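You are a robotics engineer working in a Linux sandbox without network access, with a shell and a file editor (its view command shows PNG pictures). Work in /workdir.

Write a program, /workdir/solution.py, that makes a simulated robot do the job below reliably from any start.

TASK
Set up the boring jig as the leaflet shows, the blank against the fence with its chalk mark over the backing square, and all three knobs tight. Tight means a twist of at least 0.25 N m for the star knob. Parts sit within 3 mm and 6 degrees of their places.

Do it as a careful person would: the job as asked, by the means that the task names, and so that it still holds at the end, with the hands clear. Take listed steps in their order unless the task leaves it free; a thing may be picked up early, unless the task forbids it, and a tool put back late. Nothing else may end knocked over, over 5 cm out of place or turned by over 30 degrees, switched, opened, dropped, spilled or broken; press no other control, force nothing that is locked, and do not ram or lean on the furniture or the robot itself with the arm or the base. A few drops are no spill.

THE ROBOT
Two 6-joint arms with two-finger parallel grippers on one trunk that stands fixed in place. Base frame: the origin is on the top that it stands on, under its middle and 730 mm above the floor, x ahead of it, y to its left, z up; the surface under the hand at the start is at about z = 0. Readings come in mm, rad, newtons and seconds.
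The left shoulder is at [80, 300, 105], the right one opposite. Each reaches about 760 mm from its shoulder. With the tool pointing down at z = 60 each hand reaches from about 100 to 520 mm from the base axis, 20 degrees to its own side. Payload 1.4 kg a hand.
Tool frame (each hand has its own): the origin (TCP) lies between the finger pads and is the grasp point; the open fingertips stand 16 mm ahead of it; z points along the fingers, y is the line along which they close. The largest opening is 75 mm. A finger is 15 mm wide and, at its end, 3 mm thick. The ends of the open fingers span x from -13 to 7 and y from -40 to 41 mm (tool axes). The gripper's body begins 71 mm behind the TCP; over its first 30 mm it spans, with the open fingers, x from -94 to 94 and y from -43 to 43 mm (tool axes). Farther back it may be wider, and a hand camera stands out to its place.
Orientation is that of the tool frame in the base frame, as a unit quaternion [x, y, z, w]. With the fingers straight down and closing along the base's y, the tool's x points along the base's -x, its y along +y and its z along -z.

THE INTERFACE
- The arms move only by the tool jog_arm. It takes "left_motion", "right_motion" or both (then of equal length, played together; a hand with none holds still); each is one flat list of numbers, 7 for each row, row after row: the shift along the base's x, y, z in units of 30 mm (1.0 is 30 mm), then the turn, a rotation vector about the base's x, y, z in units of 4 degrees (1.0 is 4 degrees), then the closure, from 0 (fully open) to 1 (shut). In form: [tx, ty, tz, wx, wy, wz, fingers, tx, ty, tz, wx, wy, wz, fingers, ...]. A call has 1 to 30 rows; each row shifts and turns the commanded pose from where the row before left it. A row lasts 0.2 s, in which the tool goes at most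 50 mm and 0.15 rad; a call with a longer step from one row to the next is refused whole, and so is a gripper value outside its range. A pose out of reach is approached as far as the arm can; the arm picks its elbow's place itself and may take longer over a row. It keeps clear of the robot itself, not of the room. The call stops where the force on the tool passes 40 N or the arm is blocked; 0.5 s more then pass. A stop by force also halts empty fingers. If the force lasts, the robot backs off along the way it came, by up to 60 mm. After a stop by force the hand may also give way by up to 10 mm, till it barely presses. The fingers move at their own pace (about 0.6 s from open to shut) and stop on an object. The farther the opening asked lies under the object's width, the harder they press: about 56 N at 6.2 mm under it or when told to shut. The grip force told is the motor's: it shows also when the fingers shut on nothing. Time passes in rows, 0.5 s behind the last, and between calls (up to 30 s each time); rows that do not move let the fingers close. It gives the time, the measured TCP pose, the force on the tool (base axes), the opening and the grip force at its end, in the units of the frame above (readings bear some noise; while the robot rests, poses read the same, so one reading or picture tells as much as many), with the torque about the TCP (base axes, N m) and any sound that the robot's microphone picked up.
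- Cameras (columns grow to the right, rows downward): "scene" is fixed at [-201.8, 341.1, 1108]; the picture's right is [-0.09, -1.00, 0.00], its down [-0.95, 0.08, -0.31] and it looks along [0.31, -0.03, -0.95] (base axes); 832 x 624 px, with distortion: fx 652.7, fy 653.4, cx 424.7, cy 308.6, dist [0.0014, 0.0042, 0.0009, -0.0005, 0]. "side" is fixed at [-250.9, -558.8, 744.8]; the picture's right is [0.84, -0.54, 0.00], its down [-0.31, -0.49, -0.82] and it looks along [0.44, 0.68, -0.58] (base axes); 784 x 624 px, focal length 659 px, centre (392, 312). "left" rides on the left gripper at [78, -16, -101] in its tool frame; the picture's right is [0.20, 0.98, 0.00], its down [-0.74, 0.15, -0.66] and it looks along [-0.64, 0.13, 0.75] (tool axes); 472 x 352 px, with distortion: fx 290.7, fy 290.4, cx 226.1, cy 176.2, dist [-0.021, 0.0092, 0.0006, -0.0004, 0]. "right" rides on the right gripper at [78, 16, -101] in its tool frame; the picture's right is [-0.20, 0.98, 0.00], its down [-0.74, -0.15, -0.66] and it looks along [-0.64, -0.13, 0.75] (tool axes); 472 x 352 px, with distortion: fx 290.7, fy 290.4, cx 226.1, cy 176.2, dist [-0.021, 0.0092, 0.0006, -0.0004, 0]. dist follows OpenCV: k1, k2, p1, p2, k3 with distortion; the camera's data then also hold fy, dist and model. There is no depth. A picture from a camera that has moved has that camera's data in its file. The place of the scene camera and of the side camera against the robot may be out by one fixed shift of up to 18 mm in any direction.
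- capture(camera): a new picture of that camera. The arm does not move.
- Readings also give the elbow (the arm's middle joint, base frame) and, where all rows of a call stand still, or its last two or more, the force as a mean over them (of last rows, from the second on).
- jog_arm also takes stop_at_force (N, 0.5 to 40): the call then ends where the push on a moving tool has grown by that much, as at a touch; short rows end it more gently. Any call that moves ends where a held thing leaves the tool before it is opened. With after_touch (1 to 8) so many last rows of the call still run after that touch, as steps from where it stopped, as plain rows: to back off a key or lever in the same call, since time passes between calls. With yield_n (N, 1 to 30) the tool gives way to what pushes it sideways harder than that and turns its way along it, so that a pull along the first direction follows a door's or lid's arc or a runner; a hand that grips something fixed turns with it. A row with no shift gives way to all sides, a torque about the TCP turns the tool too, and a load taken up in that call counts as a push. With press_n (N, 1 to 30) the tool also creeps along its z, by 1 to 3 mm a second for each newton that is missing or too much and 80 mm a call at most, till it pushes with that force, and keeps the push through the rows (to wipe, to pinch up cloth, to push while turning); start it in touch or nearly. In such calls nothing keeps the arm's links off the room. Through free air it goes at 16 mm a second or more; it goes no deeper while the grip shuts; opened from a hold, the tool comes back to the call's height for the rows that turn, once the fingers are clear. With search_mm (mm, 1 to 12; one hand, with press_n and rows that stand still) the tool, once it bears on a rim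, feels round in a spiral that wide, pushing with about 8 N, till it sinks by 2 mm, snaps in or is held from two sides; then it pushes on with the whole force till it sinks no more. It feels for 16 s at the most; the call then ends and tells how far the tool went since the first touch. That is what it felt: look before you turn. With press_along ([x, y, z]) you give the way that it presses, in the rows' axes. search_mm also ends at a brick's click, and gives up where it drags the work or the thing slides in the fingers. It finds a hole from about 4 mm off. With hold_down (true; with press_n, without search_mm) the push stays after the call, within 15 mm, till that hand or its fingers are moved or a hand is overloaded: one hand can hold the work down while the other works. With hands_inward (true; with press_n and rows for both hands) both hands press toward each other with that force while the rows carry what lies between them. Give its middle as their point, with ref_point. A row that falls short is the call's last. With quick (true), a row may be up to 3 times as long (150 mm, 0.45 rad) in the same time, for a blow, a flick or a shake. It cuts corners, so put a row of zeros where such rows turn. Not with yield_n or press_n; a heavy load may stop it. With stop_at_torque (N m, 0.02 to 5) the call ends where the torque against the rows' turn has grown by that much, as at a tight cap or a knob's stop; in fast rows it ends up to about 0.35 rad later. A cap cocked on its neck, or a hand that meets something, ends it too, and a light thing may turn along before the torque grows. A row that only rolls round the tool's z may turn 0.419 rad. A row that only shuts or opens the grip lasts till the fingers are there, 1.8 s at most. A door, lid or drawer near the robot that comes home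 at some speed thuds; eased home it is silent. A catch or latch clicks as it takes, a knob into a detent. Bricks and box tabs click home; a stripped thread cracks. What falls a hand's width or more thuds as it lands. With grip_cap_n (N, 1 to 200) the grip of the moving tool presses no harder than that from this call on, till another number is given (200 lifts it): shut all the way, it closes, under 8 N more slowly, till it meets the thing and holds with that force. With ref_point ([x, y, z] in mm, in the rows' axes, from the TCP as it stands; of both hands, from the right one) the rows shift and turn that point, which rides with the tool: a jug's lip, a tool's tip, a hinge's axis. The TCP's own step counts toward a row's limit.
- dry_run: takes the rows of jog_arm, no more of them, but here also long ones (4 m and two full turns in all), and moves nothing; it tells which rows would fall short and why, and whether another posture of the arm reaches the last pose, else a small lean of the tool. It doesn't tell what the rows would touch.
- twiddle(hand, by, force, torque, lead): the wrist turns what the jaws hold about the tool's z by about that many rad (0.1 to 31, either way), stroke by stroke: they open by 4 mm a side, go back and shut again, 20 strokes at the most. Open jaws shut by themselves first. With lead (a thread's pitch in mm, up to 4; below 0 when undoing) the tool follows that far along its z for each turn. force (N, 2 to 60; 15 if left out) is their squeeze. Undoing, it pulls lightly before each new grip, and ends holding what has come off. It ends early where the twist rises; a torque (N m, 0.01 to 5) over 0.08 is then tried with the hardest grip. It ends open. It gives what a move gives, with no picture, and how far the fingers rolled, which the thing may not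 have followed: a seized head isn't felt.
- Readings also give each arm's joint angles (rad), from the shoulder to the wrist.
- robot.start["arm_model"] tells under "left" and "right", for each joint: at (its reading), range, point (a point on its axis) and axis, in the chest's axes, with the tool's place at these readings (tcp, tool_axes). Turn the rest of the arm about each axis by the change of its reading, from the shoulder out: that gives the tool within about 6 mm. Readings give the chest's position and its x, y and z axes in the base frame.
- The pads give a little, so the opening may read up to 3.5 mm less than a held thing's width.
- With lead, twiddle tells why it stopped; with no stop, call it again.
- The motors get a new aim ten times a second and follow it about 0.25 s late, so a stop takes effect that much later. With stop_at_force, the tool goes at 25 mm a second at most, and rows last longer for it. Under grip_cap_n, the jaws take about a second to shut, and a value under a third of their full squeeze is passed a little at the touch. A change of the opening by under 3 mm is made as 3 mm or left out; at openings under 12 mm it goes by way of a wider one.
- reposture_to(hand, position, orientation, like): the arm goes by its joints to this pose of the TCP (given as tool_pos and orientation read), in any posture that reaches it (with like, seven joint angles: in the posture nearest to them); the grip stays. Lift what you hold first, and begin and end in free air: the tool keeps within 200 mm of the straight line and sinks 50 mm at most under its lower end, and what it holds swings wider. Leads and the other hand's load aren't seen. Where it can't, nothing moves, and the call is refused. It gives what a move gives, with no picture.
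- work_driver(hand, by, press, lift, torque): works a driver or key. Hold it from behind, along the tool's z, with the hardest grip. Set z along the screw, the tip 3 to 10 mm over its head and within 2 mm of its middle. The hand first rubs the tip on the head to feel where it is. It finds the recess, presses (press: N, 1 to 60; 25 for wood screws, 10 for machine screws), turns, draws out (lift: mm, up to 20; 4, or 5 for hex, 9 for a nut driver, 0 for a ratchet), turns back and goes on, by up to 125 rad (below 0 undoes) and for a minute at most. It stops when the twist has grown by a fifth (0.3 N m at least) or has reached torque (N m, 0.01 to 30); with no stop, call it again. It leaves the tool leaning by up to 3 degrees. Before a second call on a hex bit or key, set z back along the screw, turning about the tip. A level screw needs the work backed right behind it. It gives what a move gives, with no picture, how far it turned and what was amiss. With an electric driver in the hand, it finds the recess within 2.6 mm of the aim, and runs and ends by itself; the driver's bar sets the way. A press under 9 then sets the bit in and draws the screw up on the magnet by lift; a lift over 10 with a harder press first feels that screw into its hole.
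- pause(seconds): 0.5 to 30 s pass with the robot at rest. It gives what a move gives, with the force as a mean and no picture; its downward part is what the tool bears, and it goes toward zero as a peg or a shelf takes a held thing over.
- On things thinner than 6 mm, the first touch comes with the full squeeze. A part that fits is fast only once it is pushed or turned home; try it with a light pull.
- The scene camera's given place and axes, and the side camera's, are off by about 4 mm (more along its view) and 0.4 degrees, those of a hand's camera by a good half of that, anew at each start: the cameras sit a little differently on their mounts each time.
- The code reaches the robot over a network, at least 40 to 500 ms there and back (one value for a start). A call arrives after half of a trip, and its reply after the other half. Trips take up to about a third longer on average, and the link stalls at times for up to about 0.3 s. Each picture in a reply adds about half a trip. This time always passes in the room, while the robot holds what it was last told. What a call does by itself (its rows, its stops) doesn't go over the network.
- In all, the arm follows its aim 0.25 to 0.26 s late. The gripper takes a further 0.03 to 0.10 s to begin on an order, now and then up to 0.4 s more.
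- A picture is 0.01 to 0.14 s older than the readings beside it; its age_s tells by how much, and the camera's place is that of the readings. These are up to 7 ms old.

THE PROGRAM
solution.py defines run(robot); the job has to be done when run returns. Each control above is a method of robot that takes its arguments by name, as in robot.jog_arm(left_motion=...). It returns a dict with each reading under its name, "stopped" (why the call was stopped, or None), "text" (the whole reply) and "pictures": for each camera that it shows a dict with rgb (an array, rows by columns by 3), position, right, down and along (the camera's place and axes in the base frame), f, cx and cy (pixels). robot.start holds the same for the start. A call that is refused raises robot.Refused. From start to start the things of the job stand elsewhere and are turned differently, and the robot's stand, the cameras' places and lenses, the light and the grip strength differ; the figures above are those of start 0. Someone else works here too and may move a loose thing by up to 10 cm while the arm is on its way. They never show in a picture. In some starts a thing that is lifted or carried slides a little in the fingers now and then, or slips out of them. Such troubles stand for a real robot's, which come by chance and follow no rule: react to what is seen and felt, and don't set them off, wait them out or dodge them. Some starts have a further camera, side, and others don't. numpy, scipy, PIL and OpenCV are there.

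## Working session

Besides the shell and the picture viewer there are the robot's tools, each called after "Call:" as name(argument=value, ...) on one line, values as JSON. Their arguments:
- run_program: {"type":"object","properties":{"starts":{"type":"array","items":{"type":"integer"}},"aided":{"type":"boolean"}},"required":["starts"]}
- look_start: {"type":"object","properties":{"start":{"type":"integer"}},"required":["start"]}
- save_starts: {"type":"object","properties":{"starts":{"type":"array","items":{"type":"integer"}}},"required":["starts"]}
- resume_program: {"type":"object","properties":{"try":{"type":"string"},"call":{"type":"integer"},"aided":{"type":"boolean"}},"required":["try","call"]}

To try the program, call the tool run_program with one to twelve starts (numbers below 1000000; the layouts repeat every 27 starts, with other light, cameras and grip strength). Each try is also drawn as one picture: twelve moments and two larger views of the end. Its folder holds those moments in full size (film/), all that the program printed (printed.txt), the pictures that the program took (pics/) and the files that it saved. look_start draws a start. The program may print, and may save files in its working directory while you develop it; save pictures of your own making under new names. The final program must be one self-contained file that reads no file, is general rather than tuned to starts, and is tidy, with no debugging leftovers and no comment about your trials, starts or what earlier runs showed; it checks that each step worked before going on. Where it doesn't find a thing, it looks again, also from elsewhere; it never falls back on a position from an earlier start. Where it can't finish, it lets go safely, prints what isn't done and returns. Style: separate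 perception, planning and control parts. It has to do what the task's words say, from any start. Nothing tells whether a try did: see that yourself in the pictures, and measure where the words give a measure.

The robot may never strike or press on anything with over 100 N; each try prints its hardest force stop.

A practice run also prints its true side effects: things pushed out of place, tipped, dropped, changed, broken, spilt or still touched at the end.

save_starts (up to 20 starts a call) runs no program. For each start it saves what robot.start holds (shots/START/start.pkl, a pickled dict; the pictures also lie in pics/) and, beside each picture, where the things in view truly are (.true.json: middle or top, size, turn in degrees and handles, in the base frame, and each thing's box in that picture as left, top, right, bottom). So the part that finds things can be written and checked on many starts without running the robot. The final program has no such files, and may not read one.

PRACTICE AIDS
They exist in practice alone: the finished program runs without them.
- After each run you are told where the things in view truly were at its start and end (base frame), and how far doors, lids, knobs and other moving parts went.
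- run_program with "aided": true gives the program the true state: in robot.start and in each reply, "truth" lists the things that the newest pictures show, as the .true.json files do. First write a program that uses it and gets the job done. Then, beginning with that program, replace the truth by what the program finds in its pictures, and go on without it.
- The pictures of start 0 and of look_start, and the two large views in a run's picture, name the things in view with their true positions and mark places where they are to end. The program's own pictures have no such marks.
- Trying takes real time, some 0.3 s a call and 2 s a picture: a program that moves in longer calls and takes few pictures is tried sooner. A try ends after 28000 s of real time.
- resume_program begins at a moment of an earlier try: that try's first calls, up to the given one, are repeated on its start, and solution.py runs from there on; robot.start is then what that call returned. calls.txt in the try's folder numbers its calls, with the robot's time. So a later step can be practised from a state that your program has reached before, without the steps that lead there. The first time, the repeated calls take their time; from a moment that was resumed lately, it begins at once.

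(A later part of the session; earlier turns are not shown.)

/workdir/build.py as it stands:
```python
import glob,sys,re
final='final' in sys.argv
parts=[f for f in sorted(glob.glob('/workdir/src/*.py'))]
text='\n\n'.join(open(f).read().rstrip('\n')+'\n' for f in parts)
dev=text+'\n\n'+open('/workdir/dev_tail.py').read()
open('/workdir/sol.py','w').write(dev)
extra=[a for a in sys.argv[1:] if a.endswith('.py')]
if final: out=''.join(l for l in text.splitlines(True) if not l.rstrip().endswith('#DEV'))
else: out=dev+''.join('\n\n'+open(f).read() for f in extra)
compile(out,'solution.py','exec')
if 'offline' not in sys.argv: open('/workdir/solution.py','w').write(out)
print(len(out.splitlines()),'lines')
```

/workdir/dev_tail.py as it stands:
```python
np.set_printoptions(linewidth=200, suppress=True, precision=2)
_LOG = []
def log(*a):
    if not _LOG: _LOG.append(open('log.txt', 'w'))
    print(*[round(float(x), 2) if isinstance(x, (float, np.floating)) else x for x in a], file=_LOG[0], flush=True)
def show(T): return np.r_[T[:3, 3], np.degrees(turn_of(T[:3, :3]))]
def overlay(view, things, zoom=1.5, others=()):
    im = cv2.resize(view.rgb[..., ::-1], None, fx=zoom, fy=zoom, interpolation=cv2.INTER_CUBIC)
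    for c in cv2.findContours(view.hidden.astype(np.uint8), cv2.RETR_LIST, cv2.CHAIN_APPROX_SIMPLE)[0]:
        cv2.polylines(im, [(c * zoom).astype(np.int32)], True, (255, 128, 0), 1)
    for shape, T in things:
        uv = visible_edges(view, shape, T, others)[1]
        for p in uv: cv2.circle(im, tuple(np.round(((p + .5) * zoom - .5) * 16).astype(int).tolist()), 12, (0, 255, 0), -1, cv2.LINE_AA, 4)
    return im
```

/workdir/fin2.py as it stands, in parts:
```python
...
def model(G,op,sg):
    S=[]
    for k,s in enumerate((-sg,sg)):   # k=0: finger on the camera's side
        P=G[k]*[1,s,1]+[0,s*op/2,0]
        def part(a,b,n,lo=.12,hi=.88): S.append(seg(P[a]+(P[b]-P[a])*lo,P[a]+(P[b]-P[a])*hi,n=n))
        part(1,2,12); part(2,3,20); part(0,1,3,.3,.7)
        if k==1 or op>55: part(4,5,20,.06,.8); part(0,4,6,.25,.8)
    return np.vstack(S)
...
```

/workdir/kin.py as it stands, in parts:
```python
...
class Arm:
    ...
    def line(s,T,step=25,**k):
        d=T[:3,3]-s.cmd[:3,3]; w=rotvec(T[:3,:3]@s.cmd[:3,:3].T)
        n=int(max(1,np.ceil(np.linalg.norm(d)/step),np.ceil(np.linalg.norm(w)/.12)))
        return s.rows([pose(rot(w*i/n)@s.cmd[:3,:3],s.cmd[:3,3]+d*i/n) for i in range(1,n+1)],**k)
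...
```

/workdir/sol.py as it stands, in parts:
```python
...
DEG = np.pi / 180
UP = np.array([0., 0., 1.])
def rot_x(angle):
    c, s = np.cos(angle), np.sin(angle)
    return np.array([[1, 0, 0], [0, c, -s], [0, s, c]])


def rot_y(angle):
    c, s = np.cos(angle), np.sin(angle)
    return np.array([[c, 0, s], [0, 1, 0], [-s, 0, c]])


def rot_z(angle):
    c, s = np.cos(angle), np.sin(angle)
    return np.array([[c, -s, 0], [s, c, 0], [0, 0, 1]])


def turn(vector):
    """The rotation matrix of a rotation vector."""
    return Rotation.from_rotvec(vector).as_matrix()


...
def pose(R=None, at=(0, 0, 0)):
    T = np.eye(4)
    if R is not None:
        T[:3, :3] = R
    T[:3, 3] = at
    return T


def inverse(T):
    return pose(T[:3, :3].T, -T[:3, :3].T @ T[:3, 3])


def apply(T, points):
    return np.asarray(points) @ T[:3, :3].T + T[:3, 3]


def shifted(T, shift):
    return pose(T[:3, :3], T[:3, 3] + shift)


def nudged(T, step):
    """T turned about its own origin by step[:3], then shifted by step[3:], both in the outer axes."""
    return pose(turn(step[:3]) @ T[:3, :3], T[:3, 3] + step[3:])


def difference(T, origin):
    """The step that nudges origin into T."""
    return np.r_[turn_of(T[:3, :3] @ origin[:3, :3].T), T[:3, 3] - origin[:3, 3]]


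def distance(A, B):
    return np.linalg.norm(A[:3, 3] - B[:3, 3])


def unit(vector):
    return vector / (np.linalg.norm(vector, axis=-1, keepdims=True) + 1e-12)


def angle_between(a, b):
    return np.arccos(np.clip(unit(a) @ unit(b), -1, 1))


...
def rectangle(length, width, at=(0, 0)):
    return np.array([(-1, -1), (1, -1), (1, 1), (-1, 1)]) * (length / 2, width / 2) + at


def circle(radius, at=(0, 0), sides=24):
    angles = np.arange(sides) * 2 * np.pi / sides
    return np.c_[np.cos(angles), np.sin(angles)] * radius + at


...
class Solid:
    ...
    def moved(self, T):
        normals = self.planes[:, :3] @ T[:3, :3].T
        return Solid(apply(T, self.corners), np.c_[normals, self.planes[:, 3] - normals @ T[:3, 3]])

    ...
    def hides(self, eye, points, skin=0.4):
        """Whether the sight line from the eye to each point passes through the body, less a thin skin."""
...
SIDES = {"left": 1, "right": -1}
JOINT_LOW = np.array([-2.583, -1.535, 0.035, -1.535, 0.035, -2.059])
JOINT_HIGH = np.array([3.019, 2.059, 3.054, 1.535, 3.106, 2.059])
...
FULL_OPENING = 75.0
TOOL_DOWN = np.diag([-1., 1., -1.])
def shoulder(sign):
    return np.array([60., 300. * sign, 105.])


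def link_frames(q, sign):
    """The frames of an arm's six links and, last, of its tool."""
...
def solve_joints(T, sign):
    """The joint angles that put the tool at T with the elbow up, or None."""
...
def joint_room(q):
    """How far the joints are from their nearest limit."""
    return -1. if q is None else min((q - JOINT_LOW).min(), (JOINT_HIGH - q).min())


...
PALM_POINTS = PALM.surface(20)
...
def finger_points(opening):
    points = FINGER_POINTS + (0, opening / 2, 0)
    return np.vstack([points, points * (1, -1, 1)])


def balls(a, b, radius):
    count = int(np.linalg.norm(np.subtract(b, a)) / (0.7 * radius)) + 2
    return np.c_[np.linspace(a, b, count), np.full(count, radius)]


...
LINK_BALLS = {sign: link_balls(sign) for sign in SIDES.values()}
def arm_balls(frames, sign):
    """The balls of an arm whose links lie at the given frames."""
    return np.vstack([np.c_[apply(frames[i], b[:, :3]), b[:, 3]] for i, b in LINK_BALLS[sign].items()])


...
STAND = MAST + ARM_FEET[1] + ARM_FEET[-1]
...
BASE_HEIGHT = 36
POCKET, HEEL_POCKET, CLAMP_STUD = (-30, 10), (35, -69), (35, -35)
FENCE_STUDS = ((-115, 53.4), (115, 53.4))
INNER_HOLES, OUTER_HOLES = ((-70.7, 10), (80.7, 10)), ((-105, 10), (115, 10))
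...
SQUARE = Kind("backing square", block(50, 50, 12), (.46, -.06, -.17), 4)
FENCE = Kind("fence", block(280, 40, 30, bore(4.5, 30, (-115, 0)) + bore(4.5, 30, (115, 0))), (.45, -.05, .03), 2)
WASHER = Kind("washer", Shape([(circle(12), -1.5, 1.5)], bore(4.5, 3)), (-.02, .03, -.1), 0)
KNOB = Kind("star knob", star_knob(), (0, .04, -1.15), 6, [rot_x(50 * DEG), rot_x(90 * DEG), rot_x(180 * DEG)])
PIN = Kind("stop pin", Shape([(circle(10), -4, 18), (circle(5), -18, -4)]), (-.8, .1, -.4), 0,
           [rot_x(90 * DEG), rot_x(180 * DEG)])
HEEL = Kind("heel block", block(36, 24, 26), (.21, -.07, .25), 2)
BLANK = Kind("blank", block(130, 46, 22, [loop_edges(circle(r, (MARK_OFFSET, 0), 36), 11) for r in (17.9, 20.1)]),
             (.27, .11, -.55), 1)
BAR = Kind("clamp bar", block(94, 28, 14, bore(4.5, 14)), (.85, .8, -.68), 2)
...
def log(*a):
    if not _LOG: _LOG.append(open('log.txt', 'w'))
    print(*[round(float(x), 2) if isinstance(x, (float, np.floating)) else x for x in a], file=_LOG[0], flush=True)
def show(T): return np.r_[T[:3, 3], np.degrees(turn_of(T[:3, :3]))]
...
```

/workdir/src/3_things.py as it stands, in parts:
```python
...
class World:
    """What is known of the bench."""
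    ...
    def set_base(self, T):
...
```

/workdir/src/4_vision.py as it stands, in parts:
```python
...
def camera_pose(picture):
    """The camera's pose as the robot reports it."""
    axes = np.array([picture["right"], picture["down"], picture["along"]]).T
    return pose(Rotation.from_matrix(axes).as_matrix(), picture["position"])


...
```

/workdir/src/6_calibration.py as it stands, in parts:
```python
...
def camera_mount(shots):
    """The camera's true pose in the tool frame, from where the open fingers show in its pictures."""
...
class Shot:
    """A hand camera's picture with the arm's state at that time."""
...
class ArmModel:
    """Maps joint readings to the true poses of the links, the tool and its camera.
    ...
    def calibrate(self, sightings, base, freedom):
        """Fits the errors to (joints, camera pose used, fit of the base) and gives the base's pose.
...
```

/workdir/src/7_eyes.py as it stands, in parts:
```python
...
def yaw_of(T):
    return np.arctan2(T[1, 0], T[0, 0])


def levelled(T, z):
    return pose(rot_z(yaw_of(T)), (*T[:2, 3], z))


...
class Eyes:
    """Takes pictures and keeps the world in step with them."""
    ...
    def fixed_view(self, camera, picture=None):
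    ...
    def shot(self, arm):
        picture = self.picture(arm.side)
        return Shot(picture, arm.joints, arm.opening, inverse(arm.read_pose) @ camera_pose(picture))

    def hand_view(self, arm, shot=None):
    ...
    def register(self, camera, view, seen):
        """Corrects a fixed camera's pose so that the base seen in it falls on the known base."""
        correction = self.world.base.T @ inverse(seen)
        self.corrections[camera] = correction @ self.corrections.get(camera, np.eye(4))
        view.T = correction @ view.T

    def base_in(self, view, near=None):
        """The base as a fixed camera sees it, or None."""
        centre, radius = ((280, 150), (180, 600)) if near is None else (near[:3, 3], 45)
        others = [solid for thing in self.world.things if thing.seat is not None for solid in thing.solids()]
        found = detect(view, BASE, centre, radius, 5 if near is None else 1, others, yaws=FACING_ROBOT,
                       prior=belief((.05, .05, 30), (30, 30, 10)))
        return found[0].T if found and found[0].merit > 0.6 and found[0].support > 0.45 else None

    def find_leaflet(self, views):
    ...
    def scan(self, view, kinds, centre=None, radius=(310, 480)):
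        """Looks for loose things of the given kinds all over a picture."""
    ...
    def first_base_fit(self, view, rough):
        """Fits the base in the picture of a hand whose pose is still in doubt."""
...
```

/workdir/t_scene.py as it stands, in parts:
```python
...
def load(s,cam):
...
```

```bash
cd /workdir && cat > src/8_planning.py <<'E'
# ======================================================================================
# Planning
# ======================================================================================

@dataclass
class Step:
    """One part to fit: its seat in the base's frame and how far it sinks from its first possible touch."""
    kind: Kind
    seat: np.ndarray
    sink: float
    where: str = ""

    @property
    def name(self):
        return f"{self.where} {self.kind.name}".strip()


def leaflet_steps():
    """The parts in the leaflet's order."""
    def pair(kind, places, z, sink):
        return [Step(kind, pose(at=(*place, z)), sink, where) for place, where in zip(places, ("left", "right"))]

    return [Step(SQUARE, pose(at=(*POCKET, -6)), 12), Step(FENCE, pose(at=(0, FENCE_STUDS[0][1], 15)), 45),
            *pair(WASHER, FENCE_STUDS, 31.5, 15), *pair(KNOB, FENCE_STUDS, 45, 12), *pair(PIN, INNER_HOLES, 4, 14),
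            Step(HEEL, pose(at=(*HEEL_POCKET, 9)), 4), Step(BLANK, pose(at=(5, 10.4, 11)), 22),
            Step(BAR, pose(rot_z(np.pi / 2), (*CLAMP_STUD, 29)), 21),
            Step(KNOB, pose(at=(*CLAMP_STUD, 48)), 7, "clamp")]


def alike_poses(kind, T):
    """The poses in which a thing looks as it does at T."""
    count = kind.folds or 24
    flips = [np.eye(3)] if kind in (KNOB, PIN, BLANK) else [np.eye(3), rot_x(np.pi)]
    return [T @ pose(rot_z(2 * np.pi * k / count) @ flip) for flip in flips for k in range(count)]


def tidied(kind, T):
    """The same placement, named so that the thing's z points up and a round thing's y lies level."""
    if kind not in (KNOB, PIN, BLANK) and T[2, 2] < -0.5:
        T = T @ pose(rot_x(np.pi))
    if not kind.folds:
        T = T @ pose(rot_z(np.arctan2(T[2, 1], T[2, 0]) if abs(T[2, 2]) < 0.95 else -yaw_of(T)))
    return T


@dataclass(eq=False)
class Grasp:
    """The tool's pose in a thing's frame, the width it closes on and how much it is disliked."""
    T: np.ndarray
    width: float
    pitch: float
    cost: float


def make_grasps(widths, tips, pitches=(0, 12, -12, 24, -24, 35, -35, 45, -43), liked=0, shifts=(0,)):
    """Grasps from above: widths by yaw, the fingertips' heights in the thing, and leans toward the camera."""
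    pinch, corners = np.array([-1, 0, 10.]), np.array([(7, 0, 16.4), (-5.6, 0, 16.4)])
    grasps = []
    for (yaw, width), (rank, tip), pitch, shift in itertools.product(widths.items(), enumerate(tips), pitches, shifts):
        R = rot_z(yaw * DEG) @ TOOL_DOWN @ rot_y(-pitch * DEG)
        height = tip - ((corners - pinch) @ R[2]).min()
        at = rot_z(yaw * DEG) @ (shift, 0, height) - R @ pinch
        grasps.append(Grasp(pose(R, at), width, pitch, abs(pitch - liked) / 20 + rank + abs(shift - shifts[0]) / 20))
    return grasps


def all_round(width, step=15):
    return dict.fromkeys(range(0, 360, step), width)


GRASPS = {
    SQUARE: make_grasps(all_round(50, 90), (-3,), shifts=(-2,)),
    FENCE: make_grasps(all_round(40, 180), (-8,), (0, 8, 16, 24, -12), liked=16, shifts=(8, 25, -15)),
    WASHER: make_grasps(all_round(24), (-3.5, -0.5)),
    KNOB: make_grasps({yaw: 38 if yaw % 60 == 0 else 42 for yaw in range(0, 360, 30)}, (0.5, 4)),
    PIN: make_grasps(all_round(20), (0, 4)),
    HEEL: make_grasps({0: 24, 90: 36, 180: 24, 270: 36}, (-4,)),
    BLANK: make_grasps(all_round(46, 180), (-4,), shifts=(0, 15, -15)),
    BAR: make_grasps(all_round(28, 180), (-4,)),
}


@dataclass
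class Plan:
    """How one arm takes a thing to a target pose."""
    arm: object
    grasp: Grasp
    opening: float
    target: np.ndarray
    cost: float


def pick_rise(thing, tool):
    """How far above its grasp the hand waits and looks."""
    top = apply(thing.T, thing.kind.shape.corners)[:, 2].max()
    return max(top + 14 - apply(tool, (0, 0, 16.4))[2], 26)


class Planner:
    """Chooses grasps, viewpoints and free paths."""

    def __init__(self, arms, world):
        self.arms, self.world = arms, world
        self.random = np.random.default_rng(0)

    def obstacles(self, *left_out):
        return self.world.solids(*left_out) + self.world.walls + STAND

    def clearance(self, arm, q, opening, solids, load=None, floor=0., other_arm=True):
        """The room left round an arm at the given joints; load is a set of points in the tool frame."""
        frames = arm.model.frames(q)
        spheres = arm_balls(frames, arm.sign)
        upper = len(LINK_BALLS[arm.sign][1])
        hand = [finger_points(opening)] + ([] if load is None else [load])
        hand = np.vstack([np.c_[points, np.zeros(len(points))] for points in hand]
                         + [np.c_[PALM_POINTS, np.full(len(PALM_POINTS), 5)]])
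        hand[:, :3] = apply(frames[6], hand[:, :3])
        body = np.vstack([hand, spheres[upper:] + (0, 0, 0, 4)])
        points, radii = body[:, :3], body[:, 3]
        room = min((points[:, 2] - radii).min() - floor, 40)
        low, high = (points - radii[:, None]).min(0), (points + radii[:, None]).max(0)
        for solid in solids:
            if max((solid.low - high).max(), (low - solid.high).max()) < room:
                room = min(room, (solid.gap(points) - radii).min())
        ends = np.vstack([hand[::7], spheres[-len(LINK_BALLS[arm.sign][6]):]])
        pairs = [(ends, spheres[:upper])]
        if other_arm:
            other = self.other(arm)
            pairs.append((np.vstack([ends, spheres]) + (0, 0, 0, 15), self.arm_spheres(other, other.joints)))
        for a, b in pairs:
            room = min(room, (np.linalg.norm(a[:, None, :3] - b[:, :3], axis=2) - a[:, 3:] - b[:, 3]).min())
        return room

    def other(self, arm):
        return self.arms[1 - self.arms.index(arm)]

    @staticmethod
    def arm_spheres(arm, q):
        frames = arm.model.frames(q)
        hand = np.vstack([balls((-45, 0, -80), (-25, 0, -60), 80), balls((0, 0, -10), (0, 0, -10), 50)])
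        return np.vstack([arm_balls(frames, arm.sign), np.c_[apply(frames[6], hand[:, :3]), hand[:, 3]]])

    # ---- paths

    def lifted(self, arm, q, height, load):
        """Joints that bring the lowest point of the hand and its load up to a height, leaning out if need be."""
        tool = arm.model.tool(q)
        points = np.vstack([finger_points(FULL_OPENING)[::5]] + ([] if load is None else [load]))
        if apply(tool, points)[:, 2].min() >= height:
            return q
        across = np.cross(unit(np.r_[tool[:2, 3] - shoulder(arm.sign)[:2], 0]), UP)
        for lean, back in ((0, 0), (6, 0), (12, 0), (20, 0), (20, 30), (30, 60)):
            T = nudged(tool, np.r_[across * lean * DEG, back * np.cross(across, UP)])
            result = arm.model.joints_for(shifted(T, UP * (height - apply(T, points)[:, 2].min())))
            if result is not None:
                return result
        return None

    def route(self, arm, goal, opening, load=None, left_out=(), other_arm=True):
        """Joint waypoints of a free path from where the arm is to the goal, as low as may be, or None."""
        solids = self.obstacles(*left_out)
        margin = 12 if arm.model.calibrated else 30

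        def room(q):
            return self.clearance(arm, q, opening, solids, load, other_arm=other_arm)

        def free(path):
            for a, b in zip(path, path[1:]):
                count = int(np.abs((b - a) * (500, 450, 330, 240, 170, 130)).sum() / 18) + 1
                need = min(margin, room(a) - 1.5, room(b) - 1.5)
                if any(room(a + (b - a) * k / count) < need for k in range(1, count)):
                    return False
            return all(room(q) > min(margin, room(path[0]), room(path[-1])) - 1.5 for q in path[1:-1])

        start = arm.joints
        if distance(arm.tool, arm.model.tool(goal)) < 50 and free([start, goal]):
            return [goal]
        ends = []
        for height in (50, 72, 100, 125, 160)[0 if arm.model.calibrated else 2:]:
            a, b = self.lifted(arm, start, height, load), self.lifted(arm, goal, height, load)
            if a is not None and b is not None and free([start, a]) and free([b, goal]):
                ends.append((a, b))
                if free([a, b]):
                    return [a, b, goal]
        for attempt in range(120 if ends else 0):
            a, b = ends[-1 - attempt % min(len(ends), 2)]
            via = np.array([0, 0.05, 1.35, 1.45, np.pi / 2, 0]) + self.random.normal(size=6) * min(attempt / 60, 0.4)
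            shares = self.random.random(2) if attempt else (0.5, 0.5)
            via[[0, 5]] += (a + (b - a) * shares[0])[0], (a + (b - a) * shares[1])[5]
            via = np.clip(via, JOINT_LOW + 0.05, JOINT_HIGH - 0.05)
            first, last = np.r_[a[0], via[1:]], np.r_[b[0], via[1:]]
            for path in ([a, via, b], [a, first, last, b]):
                if min(room(q) for q in path[1:-1]) > margin and free(path):
                    return path + [goal]
        return None

    def parking(self, arm):
        """Joint poses in which an arm is drawn in and out of the way, the best first."""
        poses = [np.array([-swing * DEG, lift, elbow, 1.5, np.pi / 2, 0])
                 for swing in (50, 30, 10, -15, -40) for lift, elbow in ((-0.15, 1.6), (-0.5, 1.9))]
        solids = self.obstacles()
        return [q for q in poses if self.clearance(arm, q, FULL_OPENING, solids, other_arm=False) > 35]

    # ---- viewpoints

    def viewpoints(self, arm, point, ranges=(200, 250), leans=(0, 18, -18, 35), margin=15, left_out=()):
        """(cost, joints) from which the hand's camera has a point in plain view above the fingers."""
        mount = arm.model.mount
        sight = mount[:3, :3] @ unit(np.array([0, -0.3, 1]))
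        solids, blockers = self.obstacles(), self.world.solids(*left_out) + STAND
        out = unit(np.r_[point[:2] - shoulder(arm.sign)[:2], 0])
        options = []
        for yaw, lean, length in itertools.product(np.arange(0, 360, 30) * DEG, leans, ranges):
            R = turn(np.cross(out, UP) * lean * DEG) @ rot_z(yaw) @ TOOL_DOWN
            T = pose(R, point - R @ (mount[:3, 3] + length * sight))
            q = arm.model.joints_for(T)
            if q is not None and joint_room(q) > 0.03 and T[2, 3] > 62:
                slant = angle_between(R @ sight, -UP)
                options.append((abs(slant - 25 * DEG) * 2 + (length - ranges[0]) / 80 + abs(q[5]) * 0.25
                                + 0.15 * np.abs(q - arm.joints).sum(), q))
        for cost, q in sorted(options, key=lambda option: option[0]):
            eye = apply(arm.model.tool(q), mount[:3, 3])
            if (not any(solid.hides(eye, point[None], 1)[0] for solid in blockers)
                    and self.clearance(arm, q, FULL_OPENING, solids, other_arm=False) > margin):
                yield cost, q

    def calibration_poses(self, arm, count=9):
        """Joint poses that show the base and differ from each other as much as they can."""
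        base = self.world.base
        options = [option for spot in ((-70, 0), (0, -10), (70, 0))
                   for option in self.viewpoints(arm, apply(base.T, (*spot, 0)), (220, 280), (0, 15, -15, 30, 45), 36,
                                                 self.world.things) if option[0] < 3.2]
        if not options:
            return []
        poses = np.array([q for _, q in sorted(options, key=lambda option: option[0])])
        scaled, chosen = poses * (2, 1.5, 1.5, 1.2, 2.5, 0.7), [0]
        while len(chosen) < min(count, len(poses)):
            chosen.append(np.linalg.norm(scaled[:, None] - scaled[chosen], axis=2).min(1).argmax())
        order = chosen[:1]
        while len(order) < len(chosen):
            order.append(min(set(chosen) - set(order), key=lambda i: np.abs(poses[i] - poses[order[-1]]).sum()))
        return list(poses[order])

    # ---- grasps

    def stance(self, arm, tool, rise):
        """The joints at a pose and above it, and a cost for being near their limits; None if out of reach."""
        low = arm.model.joints_for(tool)
        high = None if low is None else arm.model.joints_for(shifted(tool, UP * rise))
        if high is None:
            return None
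        room = min(joint_room(low), joint_room(high))
        return None if room < 0.03 else (low, high, 4 * max(0.2 - room, 0) + 1.5 * max(0.7 - low[2], 0))

    def turning_range(self, arm, tool, solids, opening):
        """The widest span of turns about the upright through the tool that the arm can make, as (from, to)."""
        def possible(angle):
            T = nudged(tool, np.r_[UP * angle, 0, 0, 0])
            stance = self.stance(arm, T, 14)
            return stance is not None and self.clearance(arm, stance[0], opening, solids, other_arm=False) > 3

        def limit(sign):
            steps = itertools.takewhile(possible, sign * np.arange(1, 24) * 10 * DEG)
            return ([0.] + list(steps))[-1]

        return limit(-1), limit(1)

    def transfer(self, thing, targets, sink, arms, suits=lambda plan: True, sunk=0):
        """The best plan to take a thing to one of the targets with a single grasp, or None.

        sunk tells how far below the base's top the fingers may go there.
        """
        base = self.world.base
        near = self.obstacles()
        far = self.obstacles(thing, base) + [solid.moved(pose(at=-UP * sunk * (i == 0)))
                                             for i, solid in enumerate(base.solids())]
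        options, stances = [], {}
        for arm, grasp in itertools.product(arms, GRASPS[thing.kind]):
            tool = thing.T @ grasp.T
            pick = self.stance(arm, tool, pick_rise(thing, tool)) if tool[2, 2] < -0.6 else None
            for target in targets if pick else ():
                goal = target @ grasp.T
                key = (arm.sign, *np.round(goal[:3].ravel(), 2) + 0)
                if key not in stances:
                    stances[key] = self.stance(arm, goal, sink + 8) if goal[2, 2] < -0.6 else None
                if stances[key]:
                    ahead = apply(goal, (-60, 0, 20))
                    blind = max(base.solids()[0].gap(np.r_[ahead[:2], 20]) + 20, 0) / 50
                    leaning = (2 + tool[2, 2] + goal[2, 2]) * 2
                    cost = grasp.cost + pick[2] + stances[key][2] + blind + leaning + (0 if arm.model.calibrated else 3)
                    options.append((cost + 0.1 * abs(pick[0][5] - stances[key][0][5]), arm, grasp, pick, key, target))
        best, rooms = None, {}
        for cost, arm, grasp, pick, key, target in sorted(options, key=lambda option: option[0]):
            if best and cost > best.cost:
                break
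            if (arm, grasp) not in rooms:
                rooms[arm, grasp] = self.pick_room(arm, grasp, pick, near)
            room, opening = rooms[arm, grasp]
            if room < 0.8:
                continue
            if key not in rooms:
                rooms[key] = min(self.clearance(arm, q, grasp.width + 5, far, other_arm=False) for q in stances[key][:2])
            if rooms[key] < 0.8:
                continue
            plan = Plan(arm, grasp, opening, target, cost + max(6 - room, 0) / 2 + max(6 - rooms[key], 0) / 2)
            if (best is None or plan.cost < best.cost) and suits(plan):
                best = plan
        return best

    def pick_room(self, arm, grasp, stance, solids):
        """The room round the fingers at a grasp, with the opening that leaves the most."""
        return max((min(self.clearance(arm, q, grasp.width + 2 * gap, solids, floor=-3 if grasp.pitch ** 2 < 900 else 0,
                                       other_arm=False) for q in stance[:2]), grasp.width + 2 * gap)
                   for gap in (7.5, 4.5))

    def spare_places(self, thing):
        """Upright poses on the free front of the base where a thing can be put down between two grasps."""
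        kind, base = thing.kind, self.world.base
        others = self.world.solids(thing, base) + base.solids()[1:]
        for spot, yaw in itertools.product(((-85, -48), (103, -48)), range(0, 360 // (kind.folds or 360), 30)):
            T = base.T @ pose(rot_z(yaw * DEG), (*spot, kind.rests[0][1]))
            points = apply(T, kind.points)
            if all(solid.gap(points).min() > 6 for solid in others if solid.high[2] > BASE_HEIGHT + 3):
                yield T
E
cat > src/9_arm.py <<'E'
# ======================================================================================
# Control: one arm
# ======================================================================================

class Trouble(Exception):
    """A step did not work out; it may be tried again."""


class Arm:
    """Moves one arm by true tool poses and keeps its latest readings."""
    STICTION = np.array([.22, .22, .22, .22, .22, .22]) * DEG

    def __init__(self, robot, side):
        self.robot, self.side, self.sign = robot, side, SIDES[side]
        self.model = ArmModel(self.sign)
        self.slack, self.swing = 0., robot.start[side + "_joint angles"][0]
        self.read(robot.start)
        self.aim = self.read_pose
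        self.asked_opening = FULL_OPENING
        self.held = None

    def read(self, reply):
        self.read_pose = pose(Rotation.from_quat(reply[self.side + "_orientation"]).as_matrix(),
                              reply[self.side + "_tool_pos"])
        listed = np.delete(reply[self.side + "_joint angles"], 2)
        solved = solve_joints(self.read_pose, self.sign)
        q = solved if solved is not None and np.abs(solved - listed).max() < 0.004 else listed
        play = self.model.SWING_PLAY
        self.slack, self.swing = np.clip(self.slack - (q[0] - self.swing), -play, play), q[0]
        self.joints = q + np.r_[self.slack, np.zeros(5)]
        self.opening = reply[self.side + "_opening"]
        self.force = np.array(reply[self.side + "_contact_force"])
        self.torque = np.array(reply[self.side + "_torque"])
        self.reply = reply  #DEV

    @property
    def tool(self):
        return self.model.tool(self.joints)

    def play(self, path, **options):
        """Sends the arm through joint poses, one to a row; tells whether it ran to the end."""
        poses = [link_frames(q, self.sign)[6] for q in path]
        for first in range(0, len(poses), 30):
            rows = []
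            for T in poses[first:first + 30]:
                step = difference(T, self.aim)
                rows += [*step[3:] / 30, *step[:3] / (4 * DEG), 1 - self.asked_opening / FULL_OPENING]
                self.aim = T
            reply = self.robot.jog_arm(**{self.side + "_motion": [float(value) for value in rows]}, **options)
            self.read(reply)
            if reply["stopped"] or distance(self.aim, self.read_pose) > 25:
                log('   stopped:', reply["stopped"], distance(self.aim, self.read_pose), self.force)  #DEV
                self.aim = self.read_pose
                return False
        return True

    @property
    def aim_joints(self):
        q = solve_joints(self.aim, self.sign)
        return self.joints if q is None else q

    def travel(self, waypoints, pace=28.):
        """Moves through joint waypoints in free air."""
        path, start = [], self.aim_joints
        for q in waypoints:
            probes = [link_frames(start + (q - start) * k / 8, self.sign)[6] for k in range(9)]
            steps = np.array([difference(b, a) for a, b in zip(probes, probes[1:])])
            longest = max(np.linalg.norm(steps[:, 3:], axis=1).max() / pace,
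                          np.linalg.norm(steps[:, :3], axis=1).max() / 0.125)
            if longest > 0.002:
                path += list(np.linspace(start, q, int(8 * longest) + 2)[1:])
            start = q
        if path and not self.play(path):
            raise Trouble("the arm was stopped on its way")
        if distance(self.aim, self.read_pose) > 7:
            self.play([start])
            self.aim = self.read_pose if distance(self.aim, self.read_pose) > 7 else self.aim

    def joints_for(self, T):
        q = self.model.joints_for(T)
        if q is None:
            raise Trouble("a pose is out of reach")
        return q

    def glide(self, T, pace=8., **options):
        """Moves the tool along a straight line; tells whether it ran to the end."""
        start = self.tool
        step = difference(T, start)
        count = int(max(np.linalg.norm(step[3:]) / pace, np.linalg.norm(step[:3]) / 0.1)) + 1
        path = [self.joints_for(nudged(start, step * k / count)) for k in range(1, count + 1)]
        return self.play([self.with_lead(q) for q in path], **options)

    def with_lead(self, q):
        """The aim that makes the joints come to rest at q despite their friction and play."""
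        way = np.tanh((q - self.joints) / (0.06 * DEG))
        return q + way * (self.STICTION + np.r_[self.model.SWING_PLAY, np.zeros(5)])

    def grip(self, opening, **options):
        self.asked_opening = float(np.clip(opening, 0, FULL_OPENING))
        self.play([self.aim_joints], **options)
E
cat > x1.py <<'E'
import pickle
class Rec:
    def __init__(s,robot): s._r=robot; s.n=0; s.start=robot.start; s.Refused=robot.Refused
    def __getattr__(s,k):
        f=getattr(s._r,k)
        def g(**a): s.n+=1; return f(**a)
        return g
def run(robot):
    robot=Rec(robot); world=World(); arms=[Arm(robot,s) for s in SIDES]; eyes=Eyes(robot,arms,world); planner=Planner(arms,world)
    v=eyes.fixed_view('scene',robot.start['pictures']['scene']); B=eyes.base_in(v); world.set_base(levelled(B,36)); eyes.register('scene',v,B)
    eyes.find_leaflet([v]); eyes.scan(v,STOCK); log([(t.kind.name,t.T[:3,3].round()) for t in world.things])
    arm=arms[0]; p=robot.start['pictures']['left']; shots=[Shot(p,arm.joints,arm.opening,inverse(arm.read_pose)@camera_pose(p))]
    arm.model.mount=camera_mount(shots)
    for q in planner.calibration_poses(arm):
        r=planner.route(arm,q,75)
        log(q,r and len(r))
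        if r: arm.travel(r); shots.append(eyes.shot(arm))
    arm.model.mount=camera_mount(shots); S=[]; B0=world.base.T
    for sh in shots[1:]:
        v=eyes.hand_view(arm,sh); used,fit=eyes.first_base_fit(v,len(S)<2); log(fit.support,fit.count,show(fit.T))
        if fit.support>.5: S.append((sh.joints,used,fit)); world.set_base(arm.model.calibrate(S,B0,np.array([8,8,.5*DEG])))
    arm.model.calibrated=True; log(show(world.base.T))
    pickle.dump(shots,open('shots.pkl','wb')) if 0 else None
    T0=pose(TOOL_DOWN,world.base.T[:3,3]+(0,60,85)); arm.travel(planner.route(arm,arm.joints_for(T0),75)); D=[]; rng=np.random.default_rng(1)
    q=arm.aim_joints
    for i in range(70):
        q=q+rng.normal(size=6)*DEG*(.15 if i%10 else .6); arm.play([q]); D.append((q,arm.joints-np.r_[arm.slack,np.zeros(5)]))
    pickle.dump(D,open('track.pkl','wb'))
    arm.grip(0); P=pose(TOOL_DOWN,apply(world.base.T,(-90,-45,16.4+4))); arm.glide(shifted(P,UP*50),15); arm.glide(P)
    for d in list(range(0,12))+list(range(10,-1,-2)):
        arm.play([arm.joints_for(shifted(P,-UP*d))]); log('press',4-d,arm.tool[:3,3]-P[:3,3]+(0,0,4),arm.force)
    arm.glide(shifted(P,UP*40))
E
python3 build.py x1.py && python3 -c "import sol"
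```

```text
1578 lines
```

Call:
run_program(starts=[12,19])

```text
start 12: the program ran to its end; ended at 146 s after 111 calls; force stops 0; side effects: none; picture: runs/009_start12/film.png
truly, at the start (base frame, mm): backing square middle [104.0, 86.0, 6.0], turned 21.0 degrees; beech fence middle [423.0, 250.0, 15.0], turned -90.0 degrees; washer middle [335.0, 527.0, 25.0], turned -90.0 degrees; stop pin middle [481.0, 288.0, 18.0], turned 86.0 degrees; washer middle [285.0, 527.0, 25.0], turned -90.0 degrees; stop pin middle [281.0, 604.0, 18.0], turned 111.0 degrees; opener blank middle [174.0, -65.0, 11.0], turned -14.0 degrees; heel block middle [366.0, -25.0, 13.0], turned -144.0 degrees; clamp bar middle [313.0, -133.0, 7.0], turned -100.0 degrees; star knob middle [484.0, 522.0, 12.0], turned 124.0 degrees; star knob middle [464.0, 446.0, 12.0], turned -141.0 degrees; star knob middle [289.0, 468.0, 27.0], turned -113.0 degrees; cross screwdriver middle [338.0, -225.0, 15.0], turned 0.0 degrees; stop holder middle [208.0, 485.0, 10.0], turned -90.0 degrees; screw block middle [463.0, -420.0, 11.0], turned -90.0 degrees; cast opener middle [258.0, -315.0, 17.0], turned 0.0 degrees
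truly, at the end (base frame, mm): backing square middle [104.0, 86.0, 6.0], turned 21.0 degrees; beech fence middle [423.0, 250.0, 15.0], turned -90.0 degrees; washer middle [335.0, 527.0, 25.0], turned -90.0 degrees; stop pin middle [481.0, 288.0, 18.0], turned 86.0 degrees; washer middle [285.0, 527.0, 25.0], turned -90.0 degrees; stop pin middle [281.0, 604.0, 18.0], turned 111.0 degrees; opener blank middle [174.0, -65.0, 11.0], turned -14.0 degrees; heel block middle [366.0, -25.0, 13.0], turned -144.0 degrees; clamp bar middle [313.0, -133.0, 7.0], turned -100.0 degrees; star knob middle [484.0, 522.0, 12.0], turned 124.0 degrees; star knob middle [464.0, 446.0, 12.0], turned -141.0 degrees; star knob middle [289.0, 468.0, 27.0], turned -113.0 degrees; jig base middle [278.0, 250.0, 41.0], turned -90.0 degrees; cross screwdriver middle [338.0, -225.0, 15.0], turned 0.0 degrees; stop holder middle [208.0, 485.0, 10.0], turned -90.0 degrees; screw block middle [463.0, -420.0, 11.0], turned -90.0 degrees

start 19: the program ran to its end; ended at 126 s after 111 calls; force stops 0; side effects: none; picture: runs/009_start19/film.png
truly, at the start (base frame, mm): backing square middle [171.0, -148.0, 6.0], turned -161.0 degrees; beech fence middle [467.0, 161.0, 15.0], turned 102.0 degrees; washer middle [333.0, 494.0, 25.0], turned -95.0 degrees; stop pin middle [474.0, 535.0, 18.0], turned -42.0 degrees; washer middle [283.0, 498.0, 25.0], turned -95.0 degrees; stop pin middle [129.0, 368.0, 18.0], turned -112.0 degrees; opener blank middle [342.0, -150.0, 11.0], turned -83.0 degrees; heel block middle [291.0, -12.0, 13.0], turned -98.0 degrees; clamp bar middle [461.0, -62.0, 7.0], turned 63.0 degrees; star knob middle [470.0, 446.0, 12.0], turned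 7.0 degrees; star knob middle [391.0, 407.0, 27.0], turned 19.0 degrees; star knob middle [328.0, 430.0, 27.0], turned -95.0 degrees; cross screwdriver middle [338.0, -275.0, 15.0], turned 0.0 degrees; cast opener middle [258.0, -365.0, 17.0], turned 0.0 degrees; cross screw middle [463.0, -448.0, 24.0], turned -90.0 degrees; stop holder middle [208.0, 435.0, 10.0], turned -90.0 degrees
truly, at the end (base frame, mm): backing square middle [171.0, -148.0, 6.0], turned -161.0 degrees; beech fence middle [467.0, 161.0, 15.0], turned 102.0 degrees; washer middle [333.0, 494.0, 25.0], turned -95.0 degrees; stop pin middle [474.0, 535.0, 18.0], turned -42.0 degrees; washer middle [283.0, 498.0, 25.0], turned -95.0 degrees; opener blank middle [342.0, -150.0, 11.0], turned -83.0 degrees; heel block middle [291.0, -12.0, 13.0], turned -98.0 degrees; clamp bar middle [461.0, -62.0, 7.0], turned 63.0 degrees; star knob middle [470.0, 446.0, 12.0], turned 7.0 degrees; star knob middle [391.0, 407.0, 27.0], turned 19.0 degrees; star knob middle [328.0, 430.0, 27.0], turned -95.0 degrees; jig base middle [278.0, 200.0, 41.0], turned -90.0 degrees; cross screwdriver middle [338.0, -275.0, 15.0], turned 0.0 degrees; stop holder middle [208.0, 435.0, 10.0], turned -90.0 degrees; cast opener middle [258.0, -365.0, 17.0], turned 0.0 degrees; cross screw middle [463.0, -448.0, 24.0], turned -90.0 degrees
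```

```bash
cd /workdir && for s in 12 19; do grep -v '^\[[-0-9 ]' runs/009_start$s/log.txt | cut -c1-700 | awk '!/^calibrate [1-7]/' | sed 's/array//g' ; done; python3 - <<'E'
import pickle,numpy as np,cv2
im=np.full((600,1800,3),255,np.uint8)
for r,s in enumerate((12,19)):
    D=pickle.load(open('runs/009_start%d/track.pkl'%s,'rb')); A=np.degrees([d[0] for d in D]); Q=np.degrees([d[1] for d in D])
    for j in range(6):
        cv2.rectangle(im,(j*300,r*300),(j*300+299,r*300+299),(0,0,0)); cv2.line(im,(j*300,r*300+150),(j*300+299,r*300+150),(200,200,200)); cv2.line(im,(j*300+150,r*300),(j*300+150,r*300+299),(200,200,200))
        for i in range(1,len(A)): cv2.circle(im,(int(j*300+150+(A[i,j]-Q[i-1,j])*150),int(r*300+150-(Q[i,j]-Q[i-1,j])*150)),2,(255,0,0),-1)
cv2.imwrite('v/a.png',im)
E
```

```text
leaflet 0.84 0.82 [593.31 248.64 136.63  45.71 -48.36 -83.77]
[('base', ([273., 245.,  36.])), ('leaflet', ([593., 249., 137.])), ('knob board', ([339., 490.,   7.])), ('fence', ([418., 244.,  14.])), ('blank', ([169., -70.,  11.])), ('pin holder', ([397., 472.,  10.])), ('clamp bar', ([ 308., -139.,    7.])), ('backing square', ([98., 80.,  6.])), ('heel block', ([360., -30.,  13.])), ('star knob', ([479., 516.,  12.])), ('star knob', ([459., 440.,  12.])), ('star knob', ([285., 462.,  27.])), ('stop pin', ([476., 282.,  18.])), ('washer', ([331., 521.,  24.])), ('washer', ([280., 522.,  24.]))]
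mount 0.87 [ 0.25  1.48  0.35 -0.15 -0.03  0.07]
mount 0.85 [ 0.29  1.47  0.29 -0.15 -0.06  0.06]
0.79 593 [274.8  246.1   37.52  -1.73  -0.3  -91.42]
0.7 507 [277.67 251.27  35.48  -0.52  -0.13 -90.22]
0.7 570 [279.78 248.91  34.8    0.05  -0.   -89.87]
0.4 616 [276.3  252.47  35.44   1.07  -0.52 -88.29]
0.78 422 [280.21 251.44  36.12   0.33  -0.04 -90.04]
0.76 511 [280.26 247.94  36.36   0.04  -0.02 -90.27]
0.42 559 [270.78 246.73  37.41   0.31  -1.59 -91.28]
0.75 645 [279.14 248.47  36.67   0.05  -0.08 -90.16]
0.72 510 [279.36 248.76  36.07  -0.25  -0.03 -90.28]
press 4 [-1.82 -1.49  3.77] [-0.4 -0.1 -1.5]
press 3 [-1.61 -1.38  3.46] [-1.7 -0.4 -0.7]
press 2 [-1.24 -1.57  3.06] [2.3 1.5 0.9]
press 1 [-0.47 -1.19  2.69] [-2.4 -0.1 -0.5]
press 0 [ 1.02 -1.3   1.5 ] [0.2 0.4 1.7]
press -1 [ 1.07 -1.2   1.2 ] [-1.3 -0.3  2.9]
press -2 [ 1.07 -1.25  1.31] [1.1 0.3 3.6]
press -3 [ 1.08 -1.19  1.21] [ 1.3 -0.4  5.1]
press -4 [ 1.08 -1.19  1.21] [1.9 0.4 5.1]
press -5 [ 1.17 -1.18  1.11] [0.7 0.1 6.5]
press -6 [ 1.17 -1.18  1.11] [2.3 0.  7.6]
press -7 [ 1.17 -1.18  1.01] [ 1.8 -0.3  7.7]
press -6 [ 1.08 -1.19  1.11] [1.8 0.8 6.6]
press -4 [ 0.97 -0.99  1.31] [ 3.8 -0.5  4.9]
press -2 [ 0.87 -0.99  1.31] [ 2.2 -1.1  3.6]
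press 0 [ 0.73 -1.05  1.4 ] [2.2 1.3 1.8]
press 2 [ 0.63 -1.03  1.5 ] [ 1.1 -0.2  1.3]
press 4 [-1.02 -1.4   2.46] [-0.6  0.  -1.1]
leaflet 0.82 0.63 [611.18 204.43 136.6   46.84 -46.52 -80.6 ]
[('base', ([278., 200.,  36.])), ('leaflet', ([611., 204., 137.])), ('knob board', ([337., 462.,   8.])), ('fence', ([467., 162.,  14.])), ('blank', ([ 344., -150.,   10.])), ('pin holder', ([ 343., -170.,   10.])), ('clamp bar', ([461., -61.,   7.])), ('backing square', ([ 172., -149.,    5.])), ('heel block', ([291., -12.,  13.])), ('star knob', ([468., 447.,  12.])), ('star knob', ([389., 408.,  27.])), ('star knob', ([326., 431.,  27.])), ('stop pin', ([472., 536.,  18.])), ('washer', ([332., 494.,  24.])), ('washer', ([282., 499.,  24.]))]
mount 0.81 [-4.19 -3.08  0.06 -0.03  0.09  0.29]
mount 0.85 [-4.18 -3.07  0.01 -0.03  0.09  0.29]
0.73 920 [293.32 203.33  31.05   4.67  -2.64 -89.31]
0.75 509 [278.02 196.67  35.63   0.03  -0.19 -89.61]
0.81 399 [278.02 199.49  34.82  -0.2    0.32 -89.54]
0.79 355 [277.36 201.32  33.2   -0.42   0.93 -89.77]
0.68 531 [279.71 198.87  38.64   0.18  -0.66 -89.7 ]
0.8 579 [277.36 199.85  36.09   0.06   0.31 -89.87]
0.71 554 [278.38 200.32  37.54   0.08  -0.27 -89.85]
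0.77 662 [276.82 199.83  34.65  -0.54  -0.33 -89.77]
calibrate 8 37.5 [-0.53  0.06  0.12  0.3  -1.63 -1.03] [9.52 4.5  7.61 6.37] [ 0.04 -0.06  0.03] [-1.23  0.04 -0.49  0.22  0.09 -2.15]
0.73 612 [277.03 199.79  36.53  -0.24   0.12 -89.94]
calibrate 9 40.74 [-0.57  0.14  0.08  0.31 -1.63 -1.07] [10.39  4.84  7.84  6.62] [ 0.04 -0.05  0.03] [-1.18  0.04 -0.52  0.19  0.04 -2.34]
press 4 [-0.09 -0.15  3.52] [-1.7 -0.4 -0.9]
press 3 [ 0.13 -0.23  3.02] [ 0.8 -0.3  0.1]
press 2 [ 0.82 -0.42  2.32] [-0.3  0.1  1.7]
press 1 [ 0.62 -0.39  2.42] [0.6 0.  1.9]
press 0 [ 0.23 -0.34  1.52] [1.1 0.1 0.2]
press -1 [ 0.24 -0.36  1.03] [-0.3  0.2  1.6]
press -2 [ 0.24 -0.36  1.03] [-1.2  0.   1.1]
press -3 [ 0.33 -0.34  0.93] [-0.7  0.2  4.2]
press -4 [ 0.33 -0.34  0.93] [0.3 0.2 4.3]
press -5 [ 0.34 -0.36  0.83] [-0.4  1.2  4.9]
press -6 [ 0.34 -0.36  0.83] [-0.3  0.   6.8]
press -7 [ 0.34 -0.38  0.73] [1.1 0.1 9.3]
press -6 [ 0.33 -0.34  0.83] [ 1.2 -0.3  6. ]
press -4 [ 0.34 -0.36  0.93] [ 0.  -0.4  4. ]
press -2 [ 0.34 -0.36  0.93] [-1.1  1.2  2.4]
press 0 [-0.05 -0.3   1.23] [-1.  -0.3 -0.5]
press 2 [ 0.5  -0.27  1.82] [-1.3  0.  -0.5]
press 4 [-0.08 -0.21  2.62] [-0.3  0.4 -1.3]
```

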